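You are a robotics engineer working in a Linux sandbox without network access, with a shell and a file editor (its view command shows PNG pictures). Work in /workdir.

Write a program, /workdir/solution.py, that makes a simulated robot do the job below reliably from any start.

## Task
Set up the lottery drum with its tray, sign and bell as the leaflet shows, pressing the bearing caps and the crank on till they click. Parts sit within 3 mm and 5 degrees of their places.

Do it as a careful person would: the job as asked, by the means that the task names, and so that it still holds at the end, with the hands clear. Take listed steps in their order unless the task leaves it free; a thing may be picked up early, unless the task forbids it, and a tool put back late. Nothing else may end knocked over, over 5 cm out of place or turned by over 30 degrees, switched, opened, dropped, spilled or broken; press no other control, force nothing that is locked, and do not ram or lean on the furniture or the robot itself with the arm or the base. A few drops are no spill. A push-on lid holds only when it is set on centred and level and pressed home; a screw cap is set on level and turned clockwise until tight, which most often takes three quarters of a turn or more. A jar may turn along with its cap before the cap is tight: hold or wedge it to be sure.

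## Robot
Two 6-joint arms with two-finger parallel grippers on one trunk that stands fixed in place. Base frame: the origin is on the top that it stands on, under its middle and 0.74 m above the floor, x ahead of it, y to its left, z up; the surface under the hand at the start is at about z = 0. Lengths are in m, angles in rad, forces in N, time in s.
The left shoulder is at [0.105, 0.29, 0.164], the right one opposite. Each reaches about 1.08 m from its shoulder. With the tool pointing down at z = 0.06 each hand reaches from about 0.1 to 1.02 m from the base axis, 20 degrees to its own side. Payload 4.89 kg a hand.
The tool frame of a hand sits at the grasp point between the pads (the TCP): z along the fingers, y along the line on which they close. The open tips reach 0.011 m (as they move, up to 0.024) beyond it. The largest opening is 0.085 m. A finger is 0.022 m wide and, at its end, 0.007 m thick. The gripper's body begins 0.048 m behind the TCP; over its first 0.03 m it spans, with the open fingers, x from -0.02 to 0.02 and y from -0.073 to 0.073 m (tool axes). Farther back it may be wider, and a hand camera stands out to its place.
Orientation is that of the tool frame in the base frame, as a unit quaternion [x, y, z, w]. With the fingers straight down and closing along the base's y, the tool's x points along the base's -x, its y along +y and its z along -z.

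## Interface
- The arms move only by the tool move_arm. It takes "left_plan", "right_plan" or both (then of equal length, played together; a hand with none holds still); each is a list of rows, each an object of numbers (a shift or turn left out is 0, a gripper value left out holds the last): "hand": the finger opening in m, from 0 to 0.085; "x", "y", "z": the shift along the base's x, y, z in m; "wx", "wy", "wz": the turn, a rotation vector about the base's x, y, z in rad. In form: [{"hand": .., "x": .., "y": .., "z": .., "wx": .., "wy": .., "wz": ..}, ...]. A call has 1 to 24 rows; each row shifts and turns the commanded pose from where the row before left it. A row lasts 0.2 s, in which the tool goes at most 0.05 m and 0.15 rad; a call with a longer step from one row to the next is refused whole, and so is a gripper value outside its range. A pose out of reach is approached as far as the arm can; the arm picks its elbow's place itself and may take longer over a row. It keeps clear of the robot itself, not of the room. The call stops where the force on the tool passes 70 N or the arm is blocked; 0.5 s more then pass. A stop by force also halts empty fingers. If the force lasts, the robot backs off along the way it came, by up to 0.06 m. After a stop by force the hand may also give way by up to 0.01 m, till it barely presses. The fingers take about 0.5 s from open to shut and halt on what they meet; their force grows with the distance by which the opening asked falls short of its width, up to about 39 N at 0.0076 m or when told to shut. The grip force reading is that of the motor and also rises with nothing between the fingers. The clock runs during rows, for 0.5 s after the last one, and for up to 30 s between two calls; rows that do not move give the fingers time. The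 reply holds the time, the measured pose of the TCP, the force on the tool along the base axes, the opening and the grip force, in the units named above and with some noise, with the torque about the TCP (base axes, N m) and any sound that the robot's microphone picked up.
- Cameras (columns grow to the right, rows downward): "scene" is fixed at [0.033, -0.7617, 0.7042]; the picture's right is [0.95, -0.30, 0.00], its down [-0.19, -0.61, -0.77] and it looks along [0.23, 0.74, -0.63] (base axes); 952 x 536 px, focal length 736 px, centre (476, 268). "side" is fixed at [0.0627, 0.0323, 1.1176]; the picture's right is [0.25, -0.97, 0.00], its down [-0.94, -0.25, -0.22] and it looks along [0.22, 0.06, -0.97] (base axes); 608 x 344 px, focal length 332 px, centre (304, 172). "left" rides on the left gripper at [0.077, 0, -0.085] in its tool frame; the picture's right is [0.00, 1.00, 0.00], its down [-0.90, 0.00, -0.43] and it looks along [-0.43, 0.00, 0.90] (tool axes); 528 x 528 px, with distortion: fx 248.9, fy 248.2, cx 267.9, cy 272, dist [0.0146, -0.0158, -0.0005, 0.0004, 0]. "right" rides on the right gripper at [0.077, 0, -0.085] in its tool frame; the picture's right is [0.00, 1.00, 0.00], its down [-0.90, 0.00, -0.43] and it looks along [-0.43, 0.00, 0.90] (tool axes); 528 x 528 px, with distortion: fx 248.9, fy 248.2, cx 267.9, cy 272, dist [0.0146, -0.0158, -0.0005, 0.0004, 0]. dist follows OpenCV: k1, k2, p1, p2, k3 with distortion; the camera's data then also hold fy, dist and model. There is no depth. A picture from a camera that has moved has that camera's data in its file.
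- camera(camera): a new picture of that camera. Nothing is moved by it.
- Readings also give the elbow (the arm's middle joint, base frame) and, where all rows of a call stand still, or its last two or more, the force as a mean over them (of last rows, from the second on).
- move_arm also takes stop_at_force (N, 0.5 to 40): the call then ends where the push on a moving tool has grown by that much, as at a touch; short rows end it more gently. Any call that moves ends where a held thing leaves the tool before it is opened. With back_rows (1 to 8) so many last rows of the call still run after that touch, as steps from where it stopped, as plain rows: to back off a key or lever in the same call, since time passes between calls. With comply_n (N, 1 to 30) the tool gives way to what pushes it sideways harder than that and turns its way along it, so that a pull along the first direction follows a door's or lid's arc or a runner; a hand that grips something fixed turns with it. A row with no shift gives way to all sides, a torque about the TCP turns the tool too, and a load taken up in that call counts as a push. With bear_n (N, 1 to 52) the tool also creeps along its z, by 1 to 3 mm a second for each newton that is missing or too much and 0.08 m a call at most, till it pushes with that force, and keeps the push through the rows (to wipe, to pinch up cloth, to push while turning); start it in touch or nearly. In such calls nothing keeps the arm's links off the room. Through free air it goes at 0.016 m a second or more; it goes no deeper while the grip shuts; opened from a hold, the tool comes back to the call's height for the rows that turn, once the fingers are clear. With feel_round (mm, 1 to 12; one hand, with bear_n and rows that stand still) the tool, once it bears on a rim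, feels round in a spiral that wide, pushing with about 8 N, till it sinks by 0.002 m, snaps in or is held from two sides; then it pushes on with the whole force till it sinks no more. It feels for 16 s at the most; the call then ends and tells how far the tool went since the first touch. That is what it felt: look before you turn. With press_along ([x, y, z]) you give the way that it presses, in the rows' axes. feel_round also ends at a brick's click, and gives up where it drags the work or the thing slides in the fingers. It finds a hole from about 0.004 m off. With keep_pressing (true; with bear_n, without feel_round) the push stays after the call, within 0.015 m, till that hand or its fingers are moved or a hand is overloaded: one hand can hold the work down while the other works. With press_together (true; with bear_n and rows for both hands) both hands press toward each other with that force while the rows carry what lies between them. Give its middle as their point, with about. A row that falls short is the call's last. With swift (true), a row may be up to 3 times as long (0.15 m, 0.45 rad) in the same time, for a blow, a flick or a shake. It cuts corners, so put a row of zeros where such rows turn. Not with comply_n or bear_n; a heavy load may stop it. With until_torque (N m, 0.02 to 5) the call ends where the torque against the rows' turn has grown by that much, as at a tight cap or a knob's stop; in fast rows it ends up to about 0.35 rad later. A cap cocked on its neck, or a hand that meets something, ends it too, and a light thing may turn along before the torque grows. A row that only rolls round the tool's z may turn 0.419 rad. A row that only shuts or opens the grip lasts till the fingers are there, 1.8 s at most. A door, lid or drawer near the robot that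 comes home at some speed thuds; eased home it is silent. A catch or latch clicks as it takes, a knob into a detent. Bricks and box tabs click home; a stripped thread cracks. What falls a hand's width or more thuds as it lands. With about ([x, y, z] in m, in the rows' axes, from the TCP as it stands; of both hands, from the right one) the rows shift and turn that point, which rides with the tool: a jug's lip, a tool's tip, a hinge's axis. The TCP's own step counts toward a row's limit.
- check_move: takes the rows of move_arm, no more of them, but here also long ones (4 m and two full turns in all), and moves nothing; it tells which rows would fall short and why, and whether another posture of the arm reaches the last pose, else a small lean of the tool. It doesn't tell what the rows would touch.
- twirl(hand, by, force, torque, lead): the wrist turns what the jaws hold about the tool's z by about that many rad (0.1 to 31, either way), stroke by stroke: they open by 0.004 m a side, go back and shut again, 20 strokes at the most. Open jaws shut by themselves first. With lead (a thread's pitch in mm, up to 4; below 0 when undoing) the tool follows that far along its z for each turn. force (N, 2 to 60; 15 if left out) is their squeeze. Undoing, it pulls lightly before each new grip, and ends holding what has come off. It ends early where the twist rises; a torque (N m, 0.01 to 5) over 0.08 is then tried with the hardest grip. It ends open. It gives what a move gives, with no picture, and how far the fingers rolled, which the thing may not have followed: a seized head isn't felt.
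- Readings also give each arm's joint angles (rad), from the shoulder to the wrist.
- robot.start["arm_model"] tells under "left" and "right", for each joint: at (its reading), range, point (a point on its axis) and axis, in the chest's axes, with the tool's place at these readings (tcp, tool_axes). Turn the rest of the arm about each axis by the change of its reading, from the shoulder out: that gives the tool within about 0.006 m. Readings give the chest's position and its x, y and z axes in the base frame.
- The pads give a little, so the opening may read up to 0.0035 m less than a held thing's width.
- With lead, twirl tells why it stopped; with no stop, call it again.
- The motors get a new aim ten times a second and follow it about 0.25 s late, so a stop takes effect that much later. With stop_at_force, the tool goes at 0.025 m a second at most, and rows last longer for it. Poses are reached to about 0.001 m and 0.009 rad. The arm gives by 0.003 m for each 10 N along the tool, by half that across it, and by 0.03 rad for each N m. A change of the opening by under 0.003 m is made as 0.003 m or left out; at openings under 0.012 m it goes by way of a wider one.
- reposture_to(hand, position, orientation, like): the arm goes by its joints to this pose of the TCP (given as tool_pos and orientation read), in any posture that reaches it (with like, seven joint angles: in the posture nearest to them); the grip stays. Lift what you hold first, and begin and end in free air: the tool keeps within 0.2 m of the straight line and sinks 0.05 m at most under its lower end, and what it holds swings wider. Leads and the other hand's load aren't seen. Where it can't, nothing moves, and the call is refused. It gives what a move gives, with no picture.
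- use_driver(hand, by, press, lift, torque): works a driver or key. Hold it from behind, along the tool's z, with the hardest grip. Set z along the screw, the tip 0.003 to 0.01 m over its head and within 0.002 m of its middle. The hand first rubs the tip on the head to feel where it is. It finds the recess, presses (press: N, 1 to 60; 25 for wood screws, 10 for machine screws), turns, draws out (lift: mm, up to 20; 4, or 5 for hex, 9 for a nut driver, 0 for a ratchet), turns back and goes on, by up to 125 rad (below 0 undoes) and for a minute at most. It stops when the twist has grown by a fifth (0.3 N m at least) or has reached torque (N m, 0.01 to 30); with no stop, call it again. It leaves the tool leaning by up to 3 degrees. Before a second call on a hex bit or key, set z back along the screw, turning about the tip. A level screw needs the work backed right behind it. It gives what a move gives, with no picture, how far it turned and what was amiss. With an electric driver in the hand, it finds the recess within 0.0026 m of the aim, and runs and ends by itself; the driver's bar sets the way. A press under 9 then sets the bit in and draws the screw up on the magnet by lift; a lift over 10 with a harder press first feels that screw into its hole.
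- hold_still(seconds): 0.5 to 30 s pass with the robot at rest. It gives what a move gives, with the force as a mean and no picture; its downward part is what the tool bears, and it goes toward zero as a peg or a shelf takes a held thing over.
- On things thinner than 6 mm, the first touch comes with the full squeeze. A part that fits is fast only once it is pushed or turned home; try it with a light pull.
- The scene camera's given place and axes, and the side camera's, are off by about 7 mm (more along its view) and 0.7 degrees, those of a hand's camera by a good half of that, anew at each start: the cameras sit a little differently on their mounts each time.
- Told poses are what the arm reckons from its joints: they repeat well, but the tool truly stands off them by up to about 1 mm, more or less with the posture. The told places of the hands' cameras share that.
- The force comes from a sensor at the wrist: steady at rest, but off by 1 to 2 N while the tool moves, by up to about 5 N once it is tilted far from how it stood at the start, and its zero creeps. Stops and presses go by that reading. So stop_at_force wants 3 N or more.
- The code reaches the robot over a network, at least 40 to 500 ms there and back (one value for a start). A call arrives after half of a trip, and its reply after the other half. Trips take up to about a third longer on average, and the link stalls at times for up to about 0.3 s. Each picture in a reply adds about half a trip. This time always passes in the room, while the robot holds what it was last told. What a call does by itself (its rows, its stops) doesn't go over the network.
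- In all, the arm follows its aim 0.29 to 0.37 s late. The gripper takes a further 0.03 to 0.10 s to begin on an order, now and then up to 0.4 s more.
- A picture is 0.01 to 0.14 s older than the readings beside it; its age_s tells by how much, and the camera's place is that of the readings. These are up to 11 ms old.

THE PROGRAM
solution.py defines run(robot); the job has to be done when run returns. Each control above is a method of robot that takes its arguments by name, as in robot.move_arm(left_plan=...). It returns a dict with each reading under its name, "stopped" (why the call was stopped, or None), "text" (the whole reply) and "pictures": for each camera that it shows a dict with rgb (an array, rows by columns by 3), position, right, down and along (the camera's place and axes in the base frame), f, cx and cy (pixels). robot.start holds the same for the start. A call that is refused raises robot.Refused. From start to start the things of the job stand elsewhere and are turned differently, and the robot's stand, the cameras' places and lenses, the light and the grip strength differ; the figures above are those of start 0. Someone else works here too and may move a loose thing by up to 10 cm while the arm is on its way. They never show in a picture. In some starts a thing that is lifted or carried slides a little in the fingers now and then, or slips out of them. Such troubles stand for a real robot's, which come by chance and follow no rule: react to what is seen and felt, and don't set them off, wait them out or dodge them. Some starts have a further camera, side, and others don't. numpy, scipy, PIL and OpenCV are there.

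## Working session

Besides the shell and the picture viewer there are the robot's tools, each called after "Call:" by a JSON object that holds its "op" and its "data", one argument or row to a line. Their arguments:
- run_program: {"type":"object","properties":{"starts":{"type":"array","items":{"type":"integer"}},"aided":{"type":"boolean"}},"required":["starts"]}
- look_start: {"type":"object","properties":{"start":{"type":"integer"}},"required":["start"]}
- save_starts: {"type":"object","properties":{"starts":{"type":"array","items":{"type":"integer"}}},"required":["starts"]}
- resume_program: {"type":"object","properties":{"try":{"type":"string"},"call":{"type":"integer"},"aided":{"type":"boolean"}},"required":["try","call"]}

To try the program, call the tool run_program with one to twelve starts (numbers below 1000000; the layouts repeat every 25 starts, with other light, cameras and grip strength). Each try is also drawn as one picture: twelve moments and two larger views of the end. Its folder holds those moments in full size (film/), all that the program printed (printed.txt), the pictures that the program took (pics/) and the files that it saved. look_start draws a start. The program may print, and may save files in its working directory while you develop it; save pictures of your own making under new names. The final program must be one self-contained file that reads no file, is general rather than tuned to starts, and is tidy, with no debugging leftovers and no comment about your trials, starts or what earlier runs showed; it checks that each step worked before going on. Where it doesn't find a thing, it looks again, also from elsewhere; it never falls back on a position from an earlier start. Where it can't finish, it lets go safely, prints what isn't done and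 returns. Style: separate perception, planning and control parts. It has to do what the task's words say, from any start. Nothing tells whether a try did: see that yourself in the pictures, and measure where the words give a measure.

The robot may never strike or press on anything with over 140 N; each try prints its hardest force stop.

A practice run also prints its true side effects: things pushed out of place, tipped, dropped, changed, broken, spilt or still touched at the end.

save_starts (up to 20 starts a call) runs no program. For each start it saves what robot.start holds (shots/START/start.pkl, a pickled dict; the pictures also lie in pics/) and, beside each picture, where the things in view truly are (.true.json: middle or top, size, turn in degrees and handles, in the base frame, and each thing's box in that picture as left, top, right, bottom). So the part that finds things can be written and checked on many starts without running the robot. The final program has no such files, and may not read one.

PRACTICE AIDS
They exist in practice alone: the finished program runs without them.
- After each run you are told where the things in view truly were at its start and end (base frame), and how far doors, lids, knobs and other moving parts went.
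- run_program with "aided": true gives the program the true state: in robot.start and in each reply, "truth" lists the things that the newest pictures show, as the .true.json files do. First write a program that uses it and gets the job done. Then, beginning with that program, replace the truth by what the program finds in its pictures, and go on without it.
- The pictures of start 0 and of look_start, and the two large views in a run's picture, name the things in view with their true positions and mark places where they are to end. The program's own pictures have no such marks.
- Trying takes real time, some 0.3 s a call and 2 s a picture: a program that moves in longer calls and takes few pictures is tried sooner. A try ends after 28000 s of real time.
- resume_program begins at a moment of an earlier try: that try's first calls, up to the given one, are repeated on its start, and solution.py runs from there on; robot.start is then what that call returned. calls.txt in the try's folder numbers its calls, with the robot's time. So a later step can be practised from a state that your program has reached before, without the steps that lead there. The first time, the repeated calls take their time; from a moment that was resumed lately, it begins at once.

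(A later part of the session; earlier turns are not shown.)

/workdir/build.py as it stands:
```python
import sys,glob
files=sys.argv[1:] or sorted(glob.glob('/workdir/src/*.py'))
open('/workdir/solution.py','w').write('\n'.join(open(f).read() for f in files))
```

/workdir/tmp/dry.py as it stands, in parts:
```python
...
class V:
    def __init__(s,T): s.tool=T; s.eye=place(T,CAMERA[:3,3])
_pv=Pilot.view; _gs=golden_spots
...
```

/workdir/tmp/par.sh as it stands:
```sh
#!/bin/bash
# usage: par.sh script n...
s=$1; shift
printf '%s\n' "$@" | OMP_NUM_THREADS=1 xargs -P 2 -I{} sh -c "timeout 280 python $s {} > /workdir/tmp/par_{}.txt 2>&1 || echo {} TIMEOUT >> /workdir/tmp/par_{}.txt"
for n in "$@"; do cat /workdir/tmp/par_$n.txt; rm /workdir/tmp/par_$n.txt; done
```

```bash
cd /workdir && sed -i 's/def __init__(s,T): s.tool=T;/def __init__(s,T): s.mount=None; s.tool=T;/' tmp/dry.py; tmp/par.sh tmp/t52.py 0 1 2 3 4 5 6 7 8 9 11 12 13 14 15 16 18 19 20 22 23 | grep -v '^==' | cut -c1-330 | head -60
```

```text
0 OK sim 559 cpu 18 post 1:l/12/0-0°/0.4 post 2:l/12/0-0°/0.1 tray:r/50/0-0°/1.1 drum:r/54/0-0°/0.1 cap 1:l/37/15-15°/1.6 cap 2:l/37/15-15°/1.5 roll -81 crank:r/22/0-9°/0.7 roll 0 sign:l/6/0-0°/0.1 bell:r/16/0-0°/0.1 roll 0
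1 OK sim 546 cpu 22 post 1:r/12/0-0°/0.7 post 2:r/12/0-0°/0.4 tray:r/70/0-0°/1.5 drum:r/54/0-0°/0.3 cap 1:r/37/15-15°/1.7 cap 2:r/37/15-15°/1.8 roll -81 crank:l/22/0-9°/1.0 roll -0 sign:r/6/0-0°/0.5 bell:r/16/0-0°/0.0 roll -0
2 OK sim 593 cpu 26 post 1:l/12/0-0°/0.4 post 2:l/12/0-0°/0.1 tray:r/50/0-0°/1.2 drum:r/54/0-0°/0.2 cap 1:r/19/0-0°/1.6 cap 1:r/37/15-15°/1.5 cap 2:l/37/15-15°/1.5 roll -81 crank:r/22/0-9°/0.8 roll -0 sign:l/6/0-0°/0.1 bell:r/16/0-0°/0.3 roll -0
3 OK sim 605 cpu 30 post 1:r/12/0-0°/0.7 post 2:r/12/0-0°/0.4 tray:r/70/0-0°/2.0 drum:r/54/0-0°/0.2 cap 1:r/37/15-15°/1.8 cap 2:r/37/15-15°/1.7 roll -99 crank:l/22/0-9°/1.0 roll -0 sign:r/6/0-0°/0.4 bell:l/16/15-15°/1.2 roll -0
4 OK sim 626 cpu 50 post 1:r/12/0-0°/0.7 post 2:l/12/0-0°/0.1 tray:l/70/15-15°/2.4 drum:r/54/0-0°/0.1 cap 1:r/37/15-15°/1.7 cap 2:l/37/15-15°/1.6 roll -117 crank:l/22/0-27°/1.1 roll -0 sign:r/6/0-0°/0.5 bell:l/16/0-0°/0.6 roll -0
5 OK sim 581 cpu 19 post 1:l/12/0-0°/0.3 post 2:l/12/0-0°/0.0 tray:l/50/0-0°/1.0 drum:r/54/0-0°/0.3 cap 1:l/37/15-15°/1.4 cap 2:r/37/15-15°/1.9 roll -81 crank:r/22/0-9°/0.8 roll 0 sign:l/6/0-0°/0.1 bell:l/16/0-0°/0.2 roll 0
6 OK sim 560 cpu 23 post 1:l/12/0-0°/0.5 post 2:l/12/0-0°/0.2 tray:l/50/0-0°/1.2 drum:r/54/0-0°/0.1 cap 1:r/37/15-15°/1.9 cap 2:l/37/15-15°/1.5 roll -99 crank:l/22/0-9°/0.9 roll 0 sign:l/6/0-0°/0.2 bell:l/16/0-0°/0.8 roll 0
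7 OK sim 561 cpu 23 post 1:l/12/0-0°/0.4 post 2:l/12/0-0°/0.1 tray:r/50/0-0°/1.3 drum:r/54/0-0°/0.2 cap 1:l/37/30-30°/2.2 cap 2:l/37/15-15°/1.4 roll -81 crank:r/22/0-9°/0.7 roll 0 sign:l/6/0-0°/0.2 bell:r/16/15-15°/0.8 roll 0
8 OK sim 573 cpu 20 post 1:l/12/0-0°/0.5 post 2:l/12/0-0°/0.1 tray:r/50/0-0°/1.6 drum:r/54/0-0°/0.2 cap 1:l/37/15-15°/1.4 cap 2:l/37/15-15°/1.7 roll -81 crank:r/22/0-9°/0.8 roll -0 sign:l/6/0-0°/0.2 bell:r/16/0-0°/0.2 roll -0
9 OK sim 598 cpu 46 post 1:l/12/0-0°/0.5 post 2:l/12/0-0°/0.2 tray:r/50/0-0°/1.3 drum:r/54/0-0°/0.2 cap 1:l/37/15-15°/1.5 cap 2:l/37/15-15°/1.6 roll -81 np np np np crank:l/22/0-9°/1.1 roll 0 sign:l/6/0-0°/0.3 bell:l/16/15-15°/2.0 roll 0
11 OK sim 558 cpu 19 post 1:l/12/0-0°/0.5 post 2:l/12/0-0°/0.1 tray:l/50/0-0°/1.1 drum:r/54/0-0°/0.2 cap 1:l/37/15-15°/1.5 cap 2:l/37/15-15°/1.5 roll -81 crank:l/22/0-9°/0.9 roll -0 sign:l/6/0-0°/0.2 bell:l/16/0-0°/0.6 roll -0
12 OK sim 567 cpu 25 post 1:l/12/0-0°/0.5 post 2:r/12/0-0°/0.5 tray:r/50/15-15°/2.2 drum:r/54/0-0°/0.2 cap 1:l/37/15-15°/1.6 cap 2:r/37/15-15°/1.7 roll -81 crank:l/22/0-9°/0.9 roll -0 sign:r/6/0-0°/0.8 bell:l/16/0-0°/0.5 roll -0
13 OK sim 578 cpu 21 post 1:l/12/0-0°/0.4 post 2:l/12/0-0°/0.2 tray:r/50/0-0°/1.2 drum:r/54/0-0°/0.2 cap 1:l/37/15-15°/1.5 cap 2:r/37/15-15°/1.7 roll -81 crank:r/22/0-9°/0.7 roll -0 sign:r/6/0-0°/0.6 bell:r/16/0-0°/0.3 roll -0
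14 OK sim 556 cpu 19 post 1:l/12/0-0°/0.5 post 2:l/12/0-0°/0.1 tray:r/50/0-0°/1.2 drum:r/54/0-0°/0.2 cap 1:l/37/15-15°/1.5 cap 2:r/37/45-45°/3.5 roll -81 crank:l/22/0-9°/0.9 roll -0 sign:l/6/0-0°/0.2 bell:r/16/0-0°/0.2 roll -0
15 OK sim 617 cpu 39 post 1:r/12/0-0°/0.8 post 2:r/12/0-0°/0.6 tray:r/50/0-0°/1.1 drum:r/54/0-0°/0.2 cap 1:l/37/45-45°/3.0 cap 2:l/37/30-30°/2.3 roll -99 crank:l/22/0-9°/0.8 roll 0 sign:r/6/0-0°/0.6 bell:r/16/0-0°/0.4 roll 0
16 OK sim 560 cpu 20 post 1:l/12/0-0°/0.5 post 2:l/12/0-0°/0.2 tray:l/50/0-0°/1.1 drum:r/54/0-0°/0.2 cap 1:l/37/15-15°/1.5 cap 2:l/37/15-15°/1.6 roll -99 crank:l/22/0-9°/1.0 roll -0 sign:l/6/0-0°/0.2 bell:l/16/0-0°/0.4 roll -0
18 OK sim 534 cpu 24 post 1:l/12/0-0°/0.5 post 2:l/12/0-0°/0.1 tray:l/50/0-0°/1.0 drum:r/54/0-0°/0.1 cap 1:r/37/15-15°/1.6 cap 2:l/37/15-15°/1.5 roll -81 crank:r/22/0-9°/0.7 roll -0 sign:l/6/0-0°/0.2 bell:l/16/15-15°/1.2 roll -0
19 OK sim 563 cpu 19 post 1:l/12/0-0°/0.5 post 2:l/12/0-0°/0.2 tray:r/50/0-0°/1.2 drum:r/54/0-0°/0.2 cap 1:l/37/15-15°/1.4 cap 2:l/37/15-15°/1.5 roll -81 crank:l/22/0-9°/0.9 roll 0 sign:l/6/0-0°/0.1 bell:r/16/0-0°/0.1 roll 0
20 OK sim 603 cpu 34 post 1:l/12/0-0°/0.4 post 2:l/12/0-0°/0.1 np tray:r/50/0-0°/2.0 drum:r/54/0-0°/0.3 cap 1:l/37/30-30°/3.3 cap 2:l/37/15-15°/1.5 roll -99 crank:l/22/0-9°/0.7 roll 0 sign:l/6/0-0°/0.2 bell:r/16/0-0°/0.2 roll 0
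22 OK sim 530 cpu 20 post 1:l/12/0-0°/0.5 post 2:l/12/0-0°/0.2 tray:l/50/0-0°/1.1 drum:r/54/0-0°/0.2 cap 1:l/37/15-15°/1.6 cap 2:l/37/15-15°/1.5 roll -81 crank:r/22/0-9°/0.9 roll 0 sign:l/6/0-0°/0.1 bell:l/16/0-0°/0.5 roll 0
23 OK sim 560 cpu 26 post 1:l/12/0-0°/0.4 post 2:l/12/0-0°/0.1 tray:r/70/0-0°/1.7 drum:r/54/0-0°/0.1 cap 1:l/37/15-15°/1.5 cap 2:r/37/15-15°/1.7 roll -81 crank:r/22/15-17°/1.5 roll -0 sign:l/6/0-0°/0.2 bell:r/16/0-0°/0.3 roll -0
```

```bash
cd /workdir && python build.py src/*.py exp/trace.py && python -c "import solution"
```

```text
(no output)
```

Call:
{"op": "run_program", "data": {
  "starts": [21,46,71,162,165,167,169,170],
  "aided": true
}}

```text
start 21: the program ran to its end; ended at 1519 s after 745 calls; force stops 0; side effects: none; picture: runs/031_start21/film.png
truly, at the start (base frame, m): lottery drum base middle [0.217, -0.074, 0.016], turned -22.0 degrees; drum post middle [0.362, 0.161, 0.074], turned -11.0 degrees; drum post middle [0.352, 0.107, 0.074], turned -11.0 degrees; lottery drum middle [0.284, -0.336, 0.069], turned 83.0 degrees; ball tray middle [0.212, 0.275, 0.01], turned -81.0 degrees; hand bell middle [0.014, -0.308, 0.048], turned 51.0 degrees; prize sign middle [0.372, 0.215, 0.06], turned -11.0 degrees; bearing cap middle [-0.043, 0.089, 0.011], turned 32.0 degrees; bearing cap middle [0.27, 0.178, 0.011], turned 89.0 degrees; drum crank middle [0.146, -0.293, 0.011], turned -165.0 degrees; post rack middle [0.362, 0.161, 0.012], turned -101.0 degrees; lottery drum leaflet middle [0.51, -0.109, 0.133], turned -95.0 degrees; stand shelf middle [0.263, -0.622, 0.021], turned -96.0 degrees; stand shelf middle [0.178, -0.613, 0.021], turned -96.0 degrees; shelf rest middle [0.178, -0.613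, 0.007], turned -96.0 degrees
truly, at the end (base frame, m): lottery drum base middle [0.217, -0.074, 0.016], turned -22.0 degrees; drum post middle [0.266, -0.056, 0.072], turned 68.0 degrees; drum post middle [0.194, -0.026, 0.072], turned 68.0 degrees; lottery drum middle [0.238, -0.045, 0.117], turned 68.0 degrees; ball tray middle [0.188, -0.142, 0.027], turned -23.0 degrees; hand bell middle [0.114, -0.104, 0.07], turned 166.0 degrees; prize sign middle [0.149, -0.005, 0.058], turned -22.0 degrees; bearing cap middle [0.194, -0.026, 0.139], turned -113.0 degrees; bearing cap middle [0.266, -0.056, 0.139], turned 67.0 degrees; drum crank middle [0.303, -0.073, 0.094], turned -114.0 degrees
44 102s bell: the left hand did not get there (it fell short).
48 114s bell: there is no free way for the left hand.
236 487s cap 1: the hand lost its hold.
237 488s The cap 1 slipped out of the right hand.
745 1519s The lottery drum is set up.
745 1519s END 745 calls 1519s cpu 366 pics 138

start 46: the program ran to its end; ended at 1702 s after 724 calls; force stops 0; side effects: none; picture: runs/031_start46/film.png
truly, at the start (base frame, m): lottery drum base middle [0.217, -0.074, 0.016], turned -22.0 degrees; drum post middle [0.362, 0.161, 0.074], turned -11.0 degrees; drum post middle [0.352, 0.107, 0.074], turned -11.0 degrees; lottery drum middle [0.284, -0.336, 0.069], turned 83.0 degrees; ball tray middle [0.212, 0.275, 0.01], turned -81.0 degrees; hand bell middle [0.014, -0.308, 0.048], turned 51.0 degrees; prize sign middle [0.372, 0.215, 0.06], turned -11.0 degrees; bearing cap middle [-0.043, 0.089, 0.011], turned 32.0 degrees; bearing cap middle [0.27, 0.178, 0.011], turned 89.0 degrees; drum crank middle [0.146, -0.293, 0.011], turned -165.0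 degrees; post rack middle [0.362, 0.161, 0.012], turned -101.0 degrees; lottery drum leaflet middle [0.51, -0.109, 0.133], turned -95.0 degrees; stand shelf middle [0.263, -0.622, 0.021], turned -96.0 degrees; stand shelf middle [0.178, -0.613, 0.021], turned -96.0 degrees; shelf rest middle [0.178, -0.613, 0.007], turned -96.0 degrees
truly, at the end (base frame, m): lottery drum base middle [0.217, -0.074, 0.016], turned -22.0 degrees; drum post middle [0.266, -0.056, 0.072], turned 68.0 degrees; drum post middle [0.193, -0.026, 0.072], turned 68.0 degrees; lottery drum middle [0.237, -0.044, 0.117], turned -113.0 degrees; ball tray middle [0.189, -0.142, 0.027], turned -22.0 degrees; hand bell middle [0.112, -0.104, 0.07], turned 123.0 degrees; prize sign middle [0.151, -0.003, 0.058], turned -22.0 degrees; bearing cap middle [0.266, -0.056, 0.139], turned -112.0 degrees; bearing cap middle [0.193, -0.026, 0.139], turned -112.0 degrees; drum crank middle [0.303, -0.071, 0.094], turned -113.0 degrees
69 198s bell: the left hand did not get there (it fell short).
408 952s crank: there is no free way for the left hand.
724 1702s The lottery drum is set up.
724 1702s END 724 calls 1702s cpu 367 pics 129

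start 71: the program ran to its end; ended at 1780 s after 797 calls; force stops 0; side effects: none; picture: runs/031_start71/film.png
truly, at the start (base frame, m): lottery drum base middle [0.217, -0.074, 0.016], turned -22.0 degrees; drum post middle [0.362, 0.161, 0.074], turned -11.0 degrees; drum post middle [0.352, 0.107, 0.074], turned -11.0 degrees; lottery drum middle [0.284, -0.336, 0.069], turned 83.0 degrees; ball tray middle [0.212, 0.275, 0.01], turned -81.0 degrees; hand bell middle [0.014, -0.308, 0.048], turned 51.0 degrees; prize sign middle [0.372, 0.215, 0.06], turned -11.0 degrees; bearing cap middle [-0.043, 0.089, 0.011], turned 32.0 degrees; bearing cap middle [0.27, 0.178, 0.011], turned 89.0 degrees; drum crank middle [0.146, -0.293, 0.011], turned -165.0 degrees; post rack middle [0.362, 0.161, 0.012], turned -101.0 degrees; lottery drum leaflet middle [0.51, -0.109, 0.133], turned -95.0 degrees; stand shelf middle [0.263, -0.622, 0.021], turned -96.0 degrees; stand shelf middle [0.178, -0.613, 0.021], turned -96.0 degrees; shelf rest middle [0.178, -0.613, 0.007], turned -96.0 degrees
truly, at the end (base frame, m): lottery drum base middle [0.217, -0.074, 0.016], turned -22.0 degrees; drum post middle [0.266, -0.056, 0.072], turned 68.0 degrees; drum post middle [0.194, -0.027, 0.072], turned 68.0 degrees; lottery drum middle [0.239, -0.045, 0.117], turned -151.0 degrees; ball tray middle [0.188, -0.141, 0.027], turned -22.0 degrees; hand bell middle [0.112, -0.104, 0.07], turned 100.0 degrees; prize sign middle [0.151, -0.001, 0.058], turned -22.0 degrees; bearing cap middle [0.266, -0.056, 0.139], turned -112.0 degrees; bearing cap middle [0.194, -0.027, 0.139], turned -112.0 degrees; drum crank middle [0.305, -0.072, 0.094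], turned -120.0 degrees
65 186s bell: the bell is not where it was.
470 1051s crank: there is no free way for the left hand.
797 1780s The lottery drum is set up.
797 1780s END 797 calls 1780s cpu 459 pics 141

start 162: the program ran to its end; ended at 870 s after 468 calls; force stops 0; side effects: none; picture: runs/031_start162/film.png
truly, at the start (base frame, m): lottery drum base middle [0.357, 0.019, 0.016], turned 10.0 degrees; drum post middle [0.253, 0.307, 0.074], turned 17.0 degrees; drum post middle [0.269, 0.254, 0.074], turned 17.0 degrees; lottery drum middle [0.438, -0.228, 0.069], turned 100.0 degrees; ball tray middle [0.039, 0.149, 0.01], turned -66.0 degrees; hand bell middle [0.219, -0.304, 0.048], turned 163.0 degrees; prize sign middle [0.237, 0.36, 0.06], turned 17.0 degrees; bearing cap middle [0.173, 0.021, 0.011], turned 3.0 degrees; bearing cap middle [0.166, 0.227, 0.011], turned 95.0 degrees; drum crank middle [0.167, -0.184, 0.011], turned 162.0 degrees; lottery drum leaflet middle [0.595, 0.092, 0.133], turned -79.0 degrees; post rack middle [0.253, 0.307, 0.012], turned -73.0 degrees
truly, at the end (base frame, m): lottery drum base middle [0.357, 0.019, 0.016], turned 10.0 degrees; drum post middle [0.39, 0.06, 0.072], turned 100.0 degrees; drum post middle [0.313, 0.046, 0.072], turned 101.0 degrees; lottery drum middle [0.36, 0.054, 0.117], turned 101.0 degrees; ball tray middle [0.37, -0.054, 0.027], turned 10.0 degrees; hand bell middle [0.286, -0.063, 0.07], turned -178.0 degrees; prize sign middle [0.264, 0.044, 0.058], turned -170.0 degrees; bearing cap middle [0.313, 0.046, 0.139], turned -79.0 degrees; bearing cap middle [0.39, 0.06, 0.139], turned 100.0 degrees; drum crank middle [0.43, 0.067, 0.094], turned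 101.0 degrees
468 870s The lottery drum is set up.
468 870s END 468 calls 870s cpu 99 pics 82

start 165: the program ran to its end; ended at 2705 s after 1025 calls; force stops 0; side effects: lottery post is still touched; picture: runs/031_start165/film.png
truly, at the start (base frame, m): lottery drum base middle [0.305, 0.108, 0.016], turned -159.0 degrees; drum post middle [0.24, 0.342, 0.074], turned -2.0 degrees; drum post middle [0.237, 0.287, 0.074], turned -2.0 degrees; lottery drum middle [0.398, -0.178, 0.069], turned 93.0 degrees; ball tray middle [0.118, -0.01, 0.01], turned 9.0 degrees; hand bell middle [0.24, -0.267, 0.048], turned 140.0 degrees; prize sign middle [0.242, 0.397, 0.06], turned -2.0 degrees; bearing cap middle [0.013, 0.286, 0.011], turned 127.0 degrees; bearing cap middle [0.064, 0.073, 0.011], turned -80.0 degrees; drum crank middle [0.154, -0.128, 0.011], turned -140.0 degrees; lottery drum leaflet middle [0.558, 0.123, 0.133], turned -80.0 degrees; post rack middle [0.24, 0.342, 0.012], turned -92.0 degrees
truly, at the end (base frame, m): lottery drum base middle [0.305, 0.108, 0.016], turned -159.0 degrees; drum post middle [0.184, 0.378, 0.057], turned 54.0 degrees; drum post middle [0.354, 0.09, 0.072], turned -69.0 degrees; lottery drum middle [0.398, -0.178, 0.069], turned 93.0 degrees; ball tray middle [0.118, -0.01, 0.01], turned 9.0 degrees; hand bell middle [0.24, -0.267, 0.048], turned 140.0 degrees; prize sign middle [0.242, 0.402, 0.06], turned -2.0 degrees; bearing cap middle [0.013, 0.286, 0.011], turned 127.0 degrees; bearing cap middle [0.064, 0.073, 0.011], turned -80.0 degrees; drum crank middle [0.154, -0.128, 0.011], turned -140.0 degrees; post rack middle [0.24, 0.342, 0.012], turned -92.0 degrees; lottery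 drum leaflet middle [0.558, 0.123, 0.133], turned -80.0 degrees
126 275s post 2: the hand lost its hold.
127 276s The post 2 slipped out of the right hand.
301 752s post 2: no hand can take it to its place.
486 1271s post 2: no hand can take it to its place.
669 1773s post 2: no hand can take it to its place.
853 2253s post 2: no hand can take it to its place.
1025 2705s time limit
1025 2705s END 1025 calls 2705s cpu 672 pics 195

start 167: the program ran to its end; ended at 955 s after 531 calls; force stops 0; side effects: none; picture: runs/031_start167/film.png
truly, at the start (base frame, m): lottery drum base middle [0.32, -0.027, 0.016], turned -112.0 degrees; drum post middle [0.358, 0.254, 0.074], turned 1.0 degrees; drum post middle [0.359, 0.199, 0.074], turned 1.0 degrees; lottery drum middle [0.443, -0.286, 0.069], turned 93.0 degrees; ball tray middle [0.26, 0.185, 0.01], turned 83.0 degrees; hand bell middle [0.11, -0.236, 0.048], turned 151.0 degrees; prize sign middle [0.357, 0.309, 0.06], turned 1.0 degrees; bearing cap middle [0.233, 0.351, 0.011], turned 138.0 degrees; bearing cap middle [0.167, 0.222, 0.011], turned -147.0 degrees; drum crank middle [0.257, -0.285, 0.011], turned 156.0 degrees; lottery drum leaflet middle [0.632, -0.064, 0.133], turned -86.0 degrees; post rack middle [0.358, 0.254, 0.012], turned -89.0 degrees; stand shelf middle [0.468, -0.55, 0.021], turned -85.0 degrees
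truly, at the end (base frame, m): lottery drum base middle [0.32, -0.027, 0.016], turned -112.0 degrees; drum post middle [0.338, -0.076, 0.072], turned -22.0 degrees; drum post middle [0.367, -0.004, 0.072], turned -22.0 degrees; lottery drum middle [0.349, -0.049, 0.117], turned 152.0 degrees; ball tray middle [0.251, 0.0, 0.027], turned 68.0 degrees; hand bell middle [0.289, 0.076, 0.07], turned 152.0 degrees; prize sign middle [0.388, 0.041, 0.058], turned -112.0 degrees; bearing cap middle [0.368, -0.004, 0.139], turned 158.0 degrees; bearing cap middle [0.338, -0.076, 0.139], turned 158.0 degrees; drum crank middle [0.322, -0.114, 0.094], turned 150.0 degrees
531 955s The lottery drum is set up.
531 955s END 531 calls 955s cpu 111 pics 90

start 169: the program ran to its end; ended at 996 s after 455 calls; force stops 0; side effects: none; picture: runs/031_start169/film.png
truly, at the start (base frame, m): lottery drum base middle [0.297, -0.035, 0.016], turned 167.0 degrees; drum post middle [0.376, 0.233, 0.074], turned -34.0 degrees; drum post middle [0.345, 0.188, 0.074], turned -34.0 degrees; lottery drum middle [0.391, -0.293, 0.069], turned 91.0 degrees; ball tray middle [0.158, 0.225, 0.01], turned 97.0 degrees; hand bell middle [0.361, -0.401, 0.048], turned 148.0 degrees; prize sign middle [0.407, 0.279, 0.06], turned -34.0 degrees; bearing cap middle [0.539, 0.247, 0.011], turned 127.0 degrees; bearing cap middle [0.236, 0.206, 0.011], turned -169.0 degrees; drum crank middle [0.214, -0.267, 0.011], turned 163.0 degrees; lottery drum leaflet middle [0.607, -0.094, 0.133], turned -94.0 degrees; post rack middle [0.376, 0.233, 0.012], turned -124.0 degrees
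truly, at the end (base frame, m): lottery drum base middle [0.297, -0.035, 0.016], turned 167.0 degrees; drum post middle [0.251, -0.061, 0.072], turned -103.0 degrees; drum post middle [0.328, -0.078, 0.072], turned -103.0 degrees; lottery drum middle [0.281, -0.067, 0.117], turned -103.0 degrees; ball tray middle [0.313, 0.036, 0.027], turned 167.0 degrees; hand bell middle [0.395, 0.013, 0.07], turned 152.0 degrees; prize sign middle [0.374, -0.092, 0.058], turned -13.0 degrees; bearing cap middle [0.328, -0.078, 0.139], turned 77.0 degrees; bearing cap middle [0.251, -0.061, 0.139], turned 77.0 degrees; drum crank middle [0.212, -0.052, 0.094], turned -103.0 degrees
455 996s The lottery drum is set up.
455 996s END 455 calls 996s cpu 86 pics 84

start 170: the program ran to its end; ended at 1330 s after 687 calls; force stops 0; side effects: none; picture: runs/031_start170/film.png
truly, at the start (base frame, m): lottery drum base middle [0.327, 0.193, 0.016], turned -178.0 degrees; drum post middle [0.418, 0.488, 0.074], turned -6.0 degrees; drum post middle [0.412, 0.433, 0.074], turned -6.0 degrees; lottery drum middle [0.479, -0.011, 0.069], turned 86.0 degrees; ball tray middle [0.225, 0.371, 0.01], turned -136.0 degrees; hand bell middle [0.211, -0.102, 0.048], turned -169.0 degrees; prize sign middle [0.423, 0.542, 0.06], turned -6.0 degrees; bearing cap middle [0.139, 0.547, 0.011], turned -14.0 degrees; bearing cap middle [0.352, 0.337, 0.011], turned 172.0 degrees; drum crank middle [0.177, 0.011, 0.011], turned -174.0 degrees; lottery drum leaflet middle [0.604, 0.288, 0.133], turned -86.0 degrees; post rack middle [0.418, 0.488, 0.012], turned -96.0 degrees
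truly, at the end (base frame, m): lottery drum base middle [0.327, 0.193, 0.016], turned -178.0 degrees; drum post middle [0.289, 0.157, 0.072], turned -88.0 degrees; drum post middle [0.368, 0.16, 0.072], turned -88.0 degrees; lottery drum middle [0.32, 0.158, 0.117], turned -87.0 degrees; ball tray middle [0.325, 0.267, 0.027], turned -178.0 degrees; hand bell middle [0.41, 0.265, 0.07], turned -139.0 degrees; prize sign middle [0.417, 0.156, 0.058], turned 2.0 degrees; bearing cap middle [0.289, 0.157, 0.139], turned -88.0 degrees; bearing cap middle [0.368, 0.16, 0.139], turned -88.0 degrees; drum crank middle [0.249, 0.155, 0.094], turned -87.0 degrees
251 485s cap 2: the hand lost its hold.
252 486s The cap 2 slipped out of the left hand.
454 928s crank: the hand lost its hold.
455 930s The crank slipped out of the left hand.
687 1330s The lottery drum is set up.
687 1330s END 687 calls 1330s cpu 226 pics 127
```

```bash
cd /workdir; grep -v "looked at" runs/031_start165/trace.txt | sed -n '24,130p' | cut -c1-170; ls runs/031_start165/film
```

```text
  51  104s    search cap 2 16 0.38[ 0.01  0.29 -0.  ] 127deg 0.36[ 0.07  0.04 -0.  ] 89deg 0.31[ 0.06  0.05 -0.  ] 168deg 0.26[ 0.06  0.05 -0.  ] 128deg
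  51  104s  _closer cap 2 [ 0.01  0.29 -0.  ] 127deg
  64  144s     search cap 2 2 0.34[0.01 0.29 0.  ] 126deg 0.20[0.02 0.29 0.  ] 111deg 0.12[ 0.01  0.29 -0.  ] 169deg 0.11[0.02 0.29 0.  ] 75deg
  64  144s    closer 0.34 [0.01 0.29 0.  ] 126deg
  73  173s    search cap 2 19 0.33[0.24 0.43 0.  ] 25deg 0.32[ 0.24  0.43 -0.  ] -1deg 0.23[ 0.25  0.42 -0.  ] -174deg 0.21[ 0.26  0.43 -0.  ] 126deg
  76  183s    search cap 2 20 0.36[ 0.01  0.65 -0.  ] 9deg 0.36[ 0.01  0.29 -0.  ] -53deg 0.36[ 0.01  0.29 -0.  ] -53deg 0.34[ 0.03  0.65 -0.  ] 10deg
  79  190s    search cap 2 21 0.84[0.06 0.07 0.  ] 100deg 0.84[0.06 0.07 0.  ] 100deg 0.48[0.06 0.07 0.  ] 46deg 0.48[0.06 0.07 0.  ] 136deg
  79  190s == checkpoint before bell cpu 86 pics 19
  79  190s == checkpoint before post 1 cpu 86 pics 19
  79  190s pick post 1 right w12/23 slant 0 cost 0.78
  84  201s    measured post 1 [-0.4  0.3 -0.   0.  -0.   0.6] [0.94 1.  ]
  90  209s    between fingers 0.89
  93  214s seat right [0.35 0.09 0.02] -69deg
  96  218s    slid [-0.  0. -0.] w 12.0 truth-model (array([ 0.9, -0.7, -0.3]), 0) 0.2s
  99  227s    slid [-0.  0. -0.] w 12.0 truth-model (array([ 0.5, -1.1, -0.2]), 0) 0.4s
  99  227s    measured base [ 0.2 -0.7 -0.   0.   0.   0.1] [0.85 0.97]
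  99  227s    truth base [-0.4  0.7 16. ] yaw -0.4 tilt 0 [0.0, 0.031]
 105  239s     peck [0. 0.] -> 0.2 [ 0.  -0.5] F [ 1.  -0.2  0.2]
 108  242s   shows post 1 0.85 1.0
 108  242s   truth post [ -25.2 -240.9   74. ] yaw 156.6 tilt 0 [0.008, 0.14]
 108  242s   truth post [-39.5  35.4  72. ] yaw 89.6 tilt 0 [0.006, 0.138]
 108  242s == checkpoint before bell cpu 90 pics 25
 108  242s == checkpoint before post 2 cpu 90 pics 25
 108  242s pick post 2 right w12/32 slant 0 cost 0.65
 115  260s    measured post 2 [0.2 0.1 0.  0.  0.  0.4] [0.96 1.  ]
 121  268s    between fingers 0.89
 124  272s seat right [0.28 0.06 0.02] -69deg
 126  275s     > {} stopped: stopped in row 8 (right hand): the held thing left the tool; the commanded pose is now the measured one | heard: thud [-1.2 -0.2 -0.7]
 126  275s   ! go_over: the hand lost its hold
 126  275s  ! seat: the hand lost its hold
 126  275s PRINT post 2: the hand lost its hold.
 127  276s PRINT The post 2 slipped out of the right hand.
 127  276s find post 2
 130  278s    search post 2 1 0.63[0.21 0.37 0.04] 48deg 0.57[0.22 0.36 0.03] -127deg 0.50[0.21 0.37 0.04] 85deg 0.49[0.22 0.36 0.04] 46deg
 130  278s  _closer post 2 [0.21 0.37 0.04] 48deg
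 142  301s     search post 2 3 0.37[0.22 0.36 0.03] -138deg 0.18[0.23 0.37 0.03] -105deg 0.17[0.17 0.39 0.04] 116deg 0.15[0.17 0.41 0.03] 45deg
 142  301s     way up 0.47 -> 0.47
 142  301s    closer 0.75 [0.22 0.36 0.04] -126deg
 142  301s   plan_relay None 1.0s
 142  301s   plan_drag ('right', array([ 0.16, -0.04,  0.  ])) 2.6s
 144  321s drag post 2
 150  336s    > {'stop_at_force': 4} stopped: stopped in row 22 (right hand): force [-0.1 -1.4  0.6]
 153  347s find post 2
 156  349s    search post 2 1 0.66[0.22 0.36 0.03] -128deg 0.48[0.22 0.36 0.04] 57deg 0.48[0.22 0.36 0.04] -123deg 0.33[0.22 0.35 0.04] 7deg
 156  349s  _closer post 2 [0.22 0.36 0.03] -128deg
 169  377s     search post 2 3 0.37[0.22 0.36 0.02] 68deg 0.19[0.17 0.39 0.02] 124deg 0.15[0.18 0.4  0.02] 151deg 0.11[0.24 0.34 0.02] -2deg
 169  377s     way up 0.46 -> 0.46
 169  377s    closer 0.81 [0.22 0.36 0.03] -123deg
 169  377s   plan_relay None 1.0s
 169  377s   plan_drag ('right', array([-0.08, -0.14,  0.  ])) 2.7s
 171  402s drag post 2
 177  418s    > {'stop_at_force': 4} stopped: stopped in row 22 (right hand): force [-0.7 -0.9 -0.4]
 180  428s find post 2
 187  442s    search post 2 1 0.38[0.21 0.34 0.02] 26deg 0.36[0.21 0.37 0.02] 145deg 0.34[0.2  0.35 0.02] -1deg 0.19[0.24 0.34 0.02] -2deg
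 187  442s  _closer post 2 [0.21 0.34 0.02] 26deg
 202  472s     search post 2 3 0.36[0.21 0.36 0.02] 38deg 0.36[0.21 0.36 0.02] 38deg 0.31[0.2  0.38 0.01] -131deg 0.19[0.2  0.35 0.02] 153deg
 202  472s     way up 0.47 -> 0.47
 202  472s    closer 0.81 [0.22 0.36 0.03] -124deg
 202  472s   plan_relay None 1.0s
 202  472s   plan_drag ('right', array([-0.08, -0.14,  0.  ])) 2.7s
 204  497s drag post 2
 210  513s    > {'stop_at_force': 4} stopped: stopped in row 22 (right hand): force [-0.8 -1.6  0. ]
 213  522s find post 2
 220  537s    search post 2 1 0.44[0.21 0.36 0.02] 39deg 0.40[0.21 0.36 0.02] 78deg 0.34[0.2  0.35 0.02] -1deg 0.33[0.21 0.38 0.02] 158deg
 220  537s  _closer post 2 [0.21 0.36 0.02] 39deg
 235  567s     search post 2 3 0.44[0.22 0.36 0.03] -127deg 0.24[0.17 0.41 0.03] 34deg 0.19[0.21 0.36 0.04] 45deg 0.16[0.18 0.39 0.03] 60deg
 235  567s     way up 0.46 -> 0.46
 235  567s    closer 0.84 [0.22 0.36 0.03] -124deg
 235  567s   plan_relay None 1.0s
 235  567s   plan_drag ('right', array([-0.08, -0.14,  0.  ])) 2.7s
 237  587s drag post 2
 243  604s    > {'stop_at_force': 4} stopped: stopped in row 22 (right hand): force [-0.3 -1.7 -0.1]
 246  613s find post 2
 253  628s    search post 2 1 0.56[0.22 0.41 0.01] -144deg 0.45[0.21 0.36 0.02] 145deg 0.39[0.21 0.34 0.02] 24deg 0.34[0.2  0.35 0.02] -1deg
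 253  628s  _closer post 2 [0.22 0.41 0.01] -144deg
 268  661s     search post 2 3 0.42[0.2  0.36 0.01] -116deg 0.23[0.21 0.36 0.02] 35deg 0.21[0.21 0.36 0.02] 152deg 0.20[0.21 0.36 0.02] 1deg
 268  661s     way up 0.46 -> 0.46
 268  661s    closer 0.83 [0.22 0.36 0.03] -124deg
 268  661s   plan_relay None 1.0s
 268  661s   plan_drag ('right', array([-0.08, -0.14,  0.  ])) 2.7s
 270  682s drag post 2
 276  696s    > {'stop_at_force': 4} stopped: stopped in row 21 (right hand): force [ 0.  -1.3  0.2]
 279  706s find post 2
 286  721s    search post 2 1 0.45[0.21 0.36 0.02] -141deg 0.39[0.2  0.35 0.02] -20deg 0.34[0.21 0.38 0.02] 158deg 0.19[0.24 0.34 0.02] -2deg
 286  721s  _closer post 2 [0.21 0.36 0.02] -141deg
 301  752s     search post 2 3 0.44[0.22 0.36 0.03] -123deg 0.26[0.16 0.41 0.03] 34deg 0.24[0.21 0.36 0.04] 71deg 0.21[0.21 0.36 0.04] 42deg
 301  752s     way up 0.45 -> 0.45
 301  752s    closer 0.84 [0.22 0.36 0.03] -124deg
 301  752s PRINT post 2: no hand can take it to its place.
 301  752s find post 2
 305  770s    search post 2 1 0.76[0.22 0.36 0.03] -123deg 0.33[0.24 0.34 0.02] -3deg 0.27[0.16 0.4  0.03] 60deg 0.25[0.16 0.38 0.03] 86deg
 305  770s  _closer post 2 [0.22 0.36 0.03] -123deg
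 318  793s     search post 2 3 0.24[0.17 0.4  0.02] -179deg 0.16[0.2  0.38 0.02] 23deg 0.11[0.24 0.34 0.03] -2deg 0.10[0.17 0.4  0.02] 138deg
 318  793s     way up 0.46 -> 0.46
 318  793s    closer 0.83 [0.22 0.36 0.03] -123deg
 318  793s   plan_relay None 1.0s
 318  793s   plan_drag ('right', array([-0.08, -0.14,  0.  ])) 2.7s
 320  819s drag post 2
 326  834s    > {'stop_at_force': 4} stopped: stopped in row 22 (right hand): force [ 0.  -2.   0.3]
 329  844s find post 2
 336  858s    search post 2 1 0.61[0.22 0.41 0.01] -141deg 0.41[0.22 0.35 0.02] 8deg 0.39[0.21 0.34 0.02] 22deg 0.33[0.22 0.37 0.02] 151deg
 336  858s  _closer post 2 [0.22 0.41 0.01] -141deg
 351  892s     search post 2 3 0.41[0.2  0.36 0.01] -116deg 0.27[0.22 0.35 0.02] 54deg 0.19[0.21 0.36 0.02] -7deg 0.19[0.21 0.36 0.02] 150deg
 351  892s     way up 0.46 -> 0.46
 351  892s    closer 0.82 [0.22 0.36 0.03] -124deg
 351  892s   plan_relay None 1.0s
 351  892s   plan_drag ('right', array([-0.08, -0.14,  0.  ])) 2.7s
00_0s.png
01_54s.png
02_133s.png
03_218s.png
04_356s.png
05_583s.png
06_957s.png
07_1195s.png
08_1476s.png
09_1818s.png
10_2246s.png
11_2705s.png
```

```bash
cd /workdir && ls && wc -l src/*.py && ls runs | tail -20 && ls runs/031_start165 runs/031_start165/film
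```

```text
build.py
exp
pics
runs
shots
solution.py
solution_v1.py
src
src_bak1
src_bak10
src_bak11
src_bak12
src_bak2
src_bak3
src_bak4
src_bak5
src_bak6
src_bak7
src_bak8
src_bak9
start0
tmp
   229 src/a_geometry.py
   174 src/b_parts.py
   107 src/c_robot.py
   650 src/d_perception.py
   523 src/e_planning.py
   309 src/f_control.py
   295 src/g_lookout.py
   254 src/h_fitter.py
   214 src/i_job.py
  2755 total
025_start22
025_start23
027_start21
028_start21
029_start21
029_start3
029_start6
029_start9
030_start13
030_start14
030_start15
030_start17
031_start162
031_start165
031_start167
031_start169
031_start170
031_start21
031_start46
031_start71
runs/031_start165:
0079.pkl
0108.pkl
calls.txt
film
film.png
pics
printed.txt
solution.py
trace.txt
views.pkl

runs/031_start165/film:
00_0s.png
01_54s.png
02_133s.png
03_218s.png
04_356s.png
05_583s.png
06_957s.png
07_1195s.png
08_1476s.png
09_1818s.png
10_2246s.png
11_2705s.png
```

```bash
cd /workdir && cat src/i_job.py
```

```text
# =============================================================================
# The job
# =============================================================================

ATTEMPTS = 8
CRANK_ROLLS = np.array([81, -81, 99, -99, 63, -63, 117, -117]) * DEG  # turns at which the drum lies still on its posts


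class Job:
    """Goes through the leaflet's steps in order, and tries a step anew when it has gone wrong."""

    def __init__(self, robot):
        self.arms, self.scene = Arms(robot), Scene()
        self.pilot = Pilot(self.arms, self.scene)
        self.lookout = Lookout(self.pilot)
        self.fitter = Fitter(self.lookout)
        self.clicked = set()

    def seated(self, name):
        return self.scene.holders.get(name) in ("base", "drum") and name not in self.scene.doubtful

    def done(self, name):
        return self.seated(name) and (name in self.clicked or not name.startswith("cap"))

    def holder(self, name):
        return next((hand for hand, load in self.pilot.loads.items() if load and load.name == name), None)

    def bodies(self, name):
        return self.pilot.obstacles(name) + [(ARM_FEET, SAME)]

    def stops(self, name):
        area = self.lookout.kit_area()._replace(reach=(0.2, 0.36))
        return free_stops(kind_of(name), grid_of(area, 0.02).reshape(-1, 3), self.bodies(name))

    def pick(self, name, carry):
        with self.pilot.working_at(carry.hand, self.scene.poses[name] @ carry.grasp.tool):
            self.fitter.pick(name, carry)

    def put(self, skill, hand, target):
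        with self.pilot.working_at(hand, target @ inverse(self.pilot.loads[hand].pose)):
            skill(hand, target)

    def put_aside(self, hand):
        load = self.pilot.loads[hand]
        for stops in self.stops(load.name):
            stop = plan_put(self.pilot.space(hand, alone=True), load, stops)
            if stop is not None:
                return self.put(self.fitter.set_down, hand, stop)
        raise Trouble(f"there is no place to set the {load.name} down")

    def free_arms(self):
        """Sets the bell elsewhere if it stands where a shoulder has to swing for the work."""
        kind, pose = KINDS["bell"], self.scene.poses.get("bell")
        if self.holder("bell"):
            self.put_aside(self.holder("bell"))
        elif pose is not None and any(cramps(hand, self.arms.joints(hand)[0], [(BELL, pose)]) for hand in HANDS):
            if relay := plan_relay(self.pilot.spaces("bell"), kind, grasps_of(BELL, kind.grips), pose,
                                   list(self.scene.seat("bell") @ kind.twins), self.stops("bell"), anyhow):
                self.pick("bell", relay)
                self.put(self.fitter.set_down, relay.hand, relay.target)

    def lay_ready(self, name, targets, leads_on):
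        """Gives a carry of a part to one of the targets.  Where there is none, the part is first moved elsewhere."""
        scene, kind = self.scene, kind_of(name)
        fitting = grasps_of(kind.shape, kind.grips)
        for _ in range(5):
            spaces, pose = self.pilot.spaces(name), scene.poses[name]
            if carry := plan_carry(spaces, kind.shape, fitting, pose, targets, leads_on):
                return carry
            if not (fitting := usable(spaces, kind.shape, fitting, targets, leads_on)):
                scene.doubtful.add("base")
                raise Trouble("no hand has room at its place")
            if relay := plan_relay(spaces, kind, fitting, pose, targets, self.stops(name), leads_on):
                self.pick(name, relay)
                self.put(self.fitter.set_down, relay.hand, relay.target)
            elif not scene.holders[name] and (drag := plan_drag(spaces, kind.shape, pose, self.bodies(name))):
                with self.pilot.working_at(drag.hand, drag.tool):
                    self.fitter.drag(name, drag)
            else:
                break
            self.lookout.clear_doubts()
        scene.doubtful.add(name)
        self.pilot.leeway += 0.03
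        raise Trouble("no hand can take it to its place")

    def fetch(self, name, targets, leads_on):
        """Gets a part into a hand that can take it to one of the targets.  Gives that hand and target."""
        for _ in range(3):
            if not self.holder(name):
                self.pick(name, self.lay_ready(name, targets, leads_on))
            hand = self.holder(name)
            target = plan_put(self.pilot.space(hand, alone=True), self.pilot.loads[hand], targets, leads_on)
            if target is not None:
                return hand, target
            self.put_aside(hand)
            self.lookout.clear_doubts()
        raise Trouble("it does not lie right in the hand")

    def fit_part(self, name):
        clicks = self.arms.clicks
        if not self.seated(name):
            targets = [self.scene.seat(name) @ twin for twin in kind_of(name).twins]
            hand, target = self.fetch(name, targets, anyhow)
            self.put(self.fitter.seat, hand, target)
            if not name.startswith("cap"):
                self.lookout.confirm(name, [self.pilot.view(hand)])
        if name.startswith("cap"):
            if self.arms.clicks == clicks:
                self.fitter.press_cap(name)
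            self.clicked.add(name)

    def fit_crank(self):
        """The crank goes on with its arm about level, so the drum is first turned to match."""
        scene = self.scene

        def targets(rolls):
            return [scene.seat("crank") @ turn(roll * X) for roll in rolls]

        def backing(hand, target, tool):
            base, spaces = scene.poses["base"], self.pilot.spaces("crank")
            return plan_backing(spaces[hand], backings(spaces[OTHER[hand]], base), base, target, tool)

        def backed(*way):
            return backing(*way) is not None

        rolls = CRANK_ROLLS
        if not self.holder("crank"):
            carry = self.lay_ready("crank", targets(rolls), backed)
            roll = rotation_between(SAME, inverse(scene.seat("crank")) @ carry.target)[0]
            self.fitter.turn_drum(roll, 20 * DEG, 3.5 * DEG)
        if np.abs(rolls - scene.roll_of("drum")).min() < 10 * DEG:
            rolls = [scene.roll_of("drum")]
        hand, target = self.fetch("crank", targets(rolls), backed)
        stand = backing(hand, target, target @ inverse(self.pilot.loads[hand].pose))
        with self.pilot.working_at(OTHER[hand], stand):
            self.fitter.press_crank(hand, target, stand)
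        swing = -0.5 * scene.roll_of("crank")  # the crank's weight turns the drum part of the way back
        scene.move("drum", scene.poses["drum"] @ turn(swing * X))

    def level_drum(self):
        """Turns the drum until its hatch is on top, as the leaflet shows it, and sees that the crank is on."""
        self.fitter.turn_drum(0.0, 50 * DEG, 2.5 * DEG)
        self.lookout.confirm("crank", [self.pilot.view(hand) for hand in HANDS])

    def inspect(self):
        """Looks whether the loose parts still sit in their places."""
        views = self.lookout.views_of("base", 2)
        self.lookout.measure("base", views)
        for name in ("tray", "sign", "bell"):
            if self.seated(name):
                self.lookout.confirm(name, views)
        self.fitter.turn_drum(0.0, 20 * DEG, 3.5 * DEG)

    def persist(self, title, action):
        """Tries an action until it works.  A part that will not go to its place is set down and gripped anew."""
        misfit = False
        for attempt in range(ATTEMPTS):
            try:
                self.fitter.note_drops()
                if self.holder(title) and (misfit or attempt % 3 == 2):
                    self.put_aside(self.holder(title))
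                self.lookout.clear_doubts()
                return action()
            except Trouble as trouble:
                print(f"{title}: {trouble}.")
                misfit = isinstance(trouble, Misfit)
        if not self.done(title):
            raise Trouble(f"gave up on the {title}")

    def do_step(self, name):
        source = "rack" if name in RACK_PLACES else name
        if source not in self.scene.poses and not self.holder(name):
            self.lookout.find(source)
        if name != "crank":
            self.fit_part(name)
        elif not self.seated(name):
            self.fit_crank()
        if name == "crank":
            self.level_drum()

    def assemble(self):
        self.lookout.survey()
        for _ in range(3):
            for name in STEPS:
                if not self.done(name):
                    self.persist("bell", self.free_arms)
                    self.lookout.calibrate()
                    self.persist(name, functools.partial(self.do_step, name))
            self.persist("last look", self.inspect)
            if all(map(self.done, STEPS)):
                return

    def withdraw(self):
        """Sets down what is still held and takes both hands clear."""
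        self.fitter.note_drops()
        for hand in HANDS:
            with contextlib.suppress(Trouble):
                if self.pilot.loads[hand]:
                    self.put_aside(hand)
        for hand in 2 * sorted(HANDS, key=lambda hand: self.arms.pose(hand)[2, 3]):
            with contextlib.suppress(Trouble):
                self.pilot.park(hand)


def run(robot):
    job = Job(robot)
    try:
        job.assemble()
    except Trouble as trouble:
        print(f"Stopped: {trouble}.")
    job.withdraw()
    missing = [name for name in STEPS if not job.done(name)]
    print(f"Not done: {', '.join(missing)}." if missing else "The lottery drum is set up.")
```

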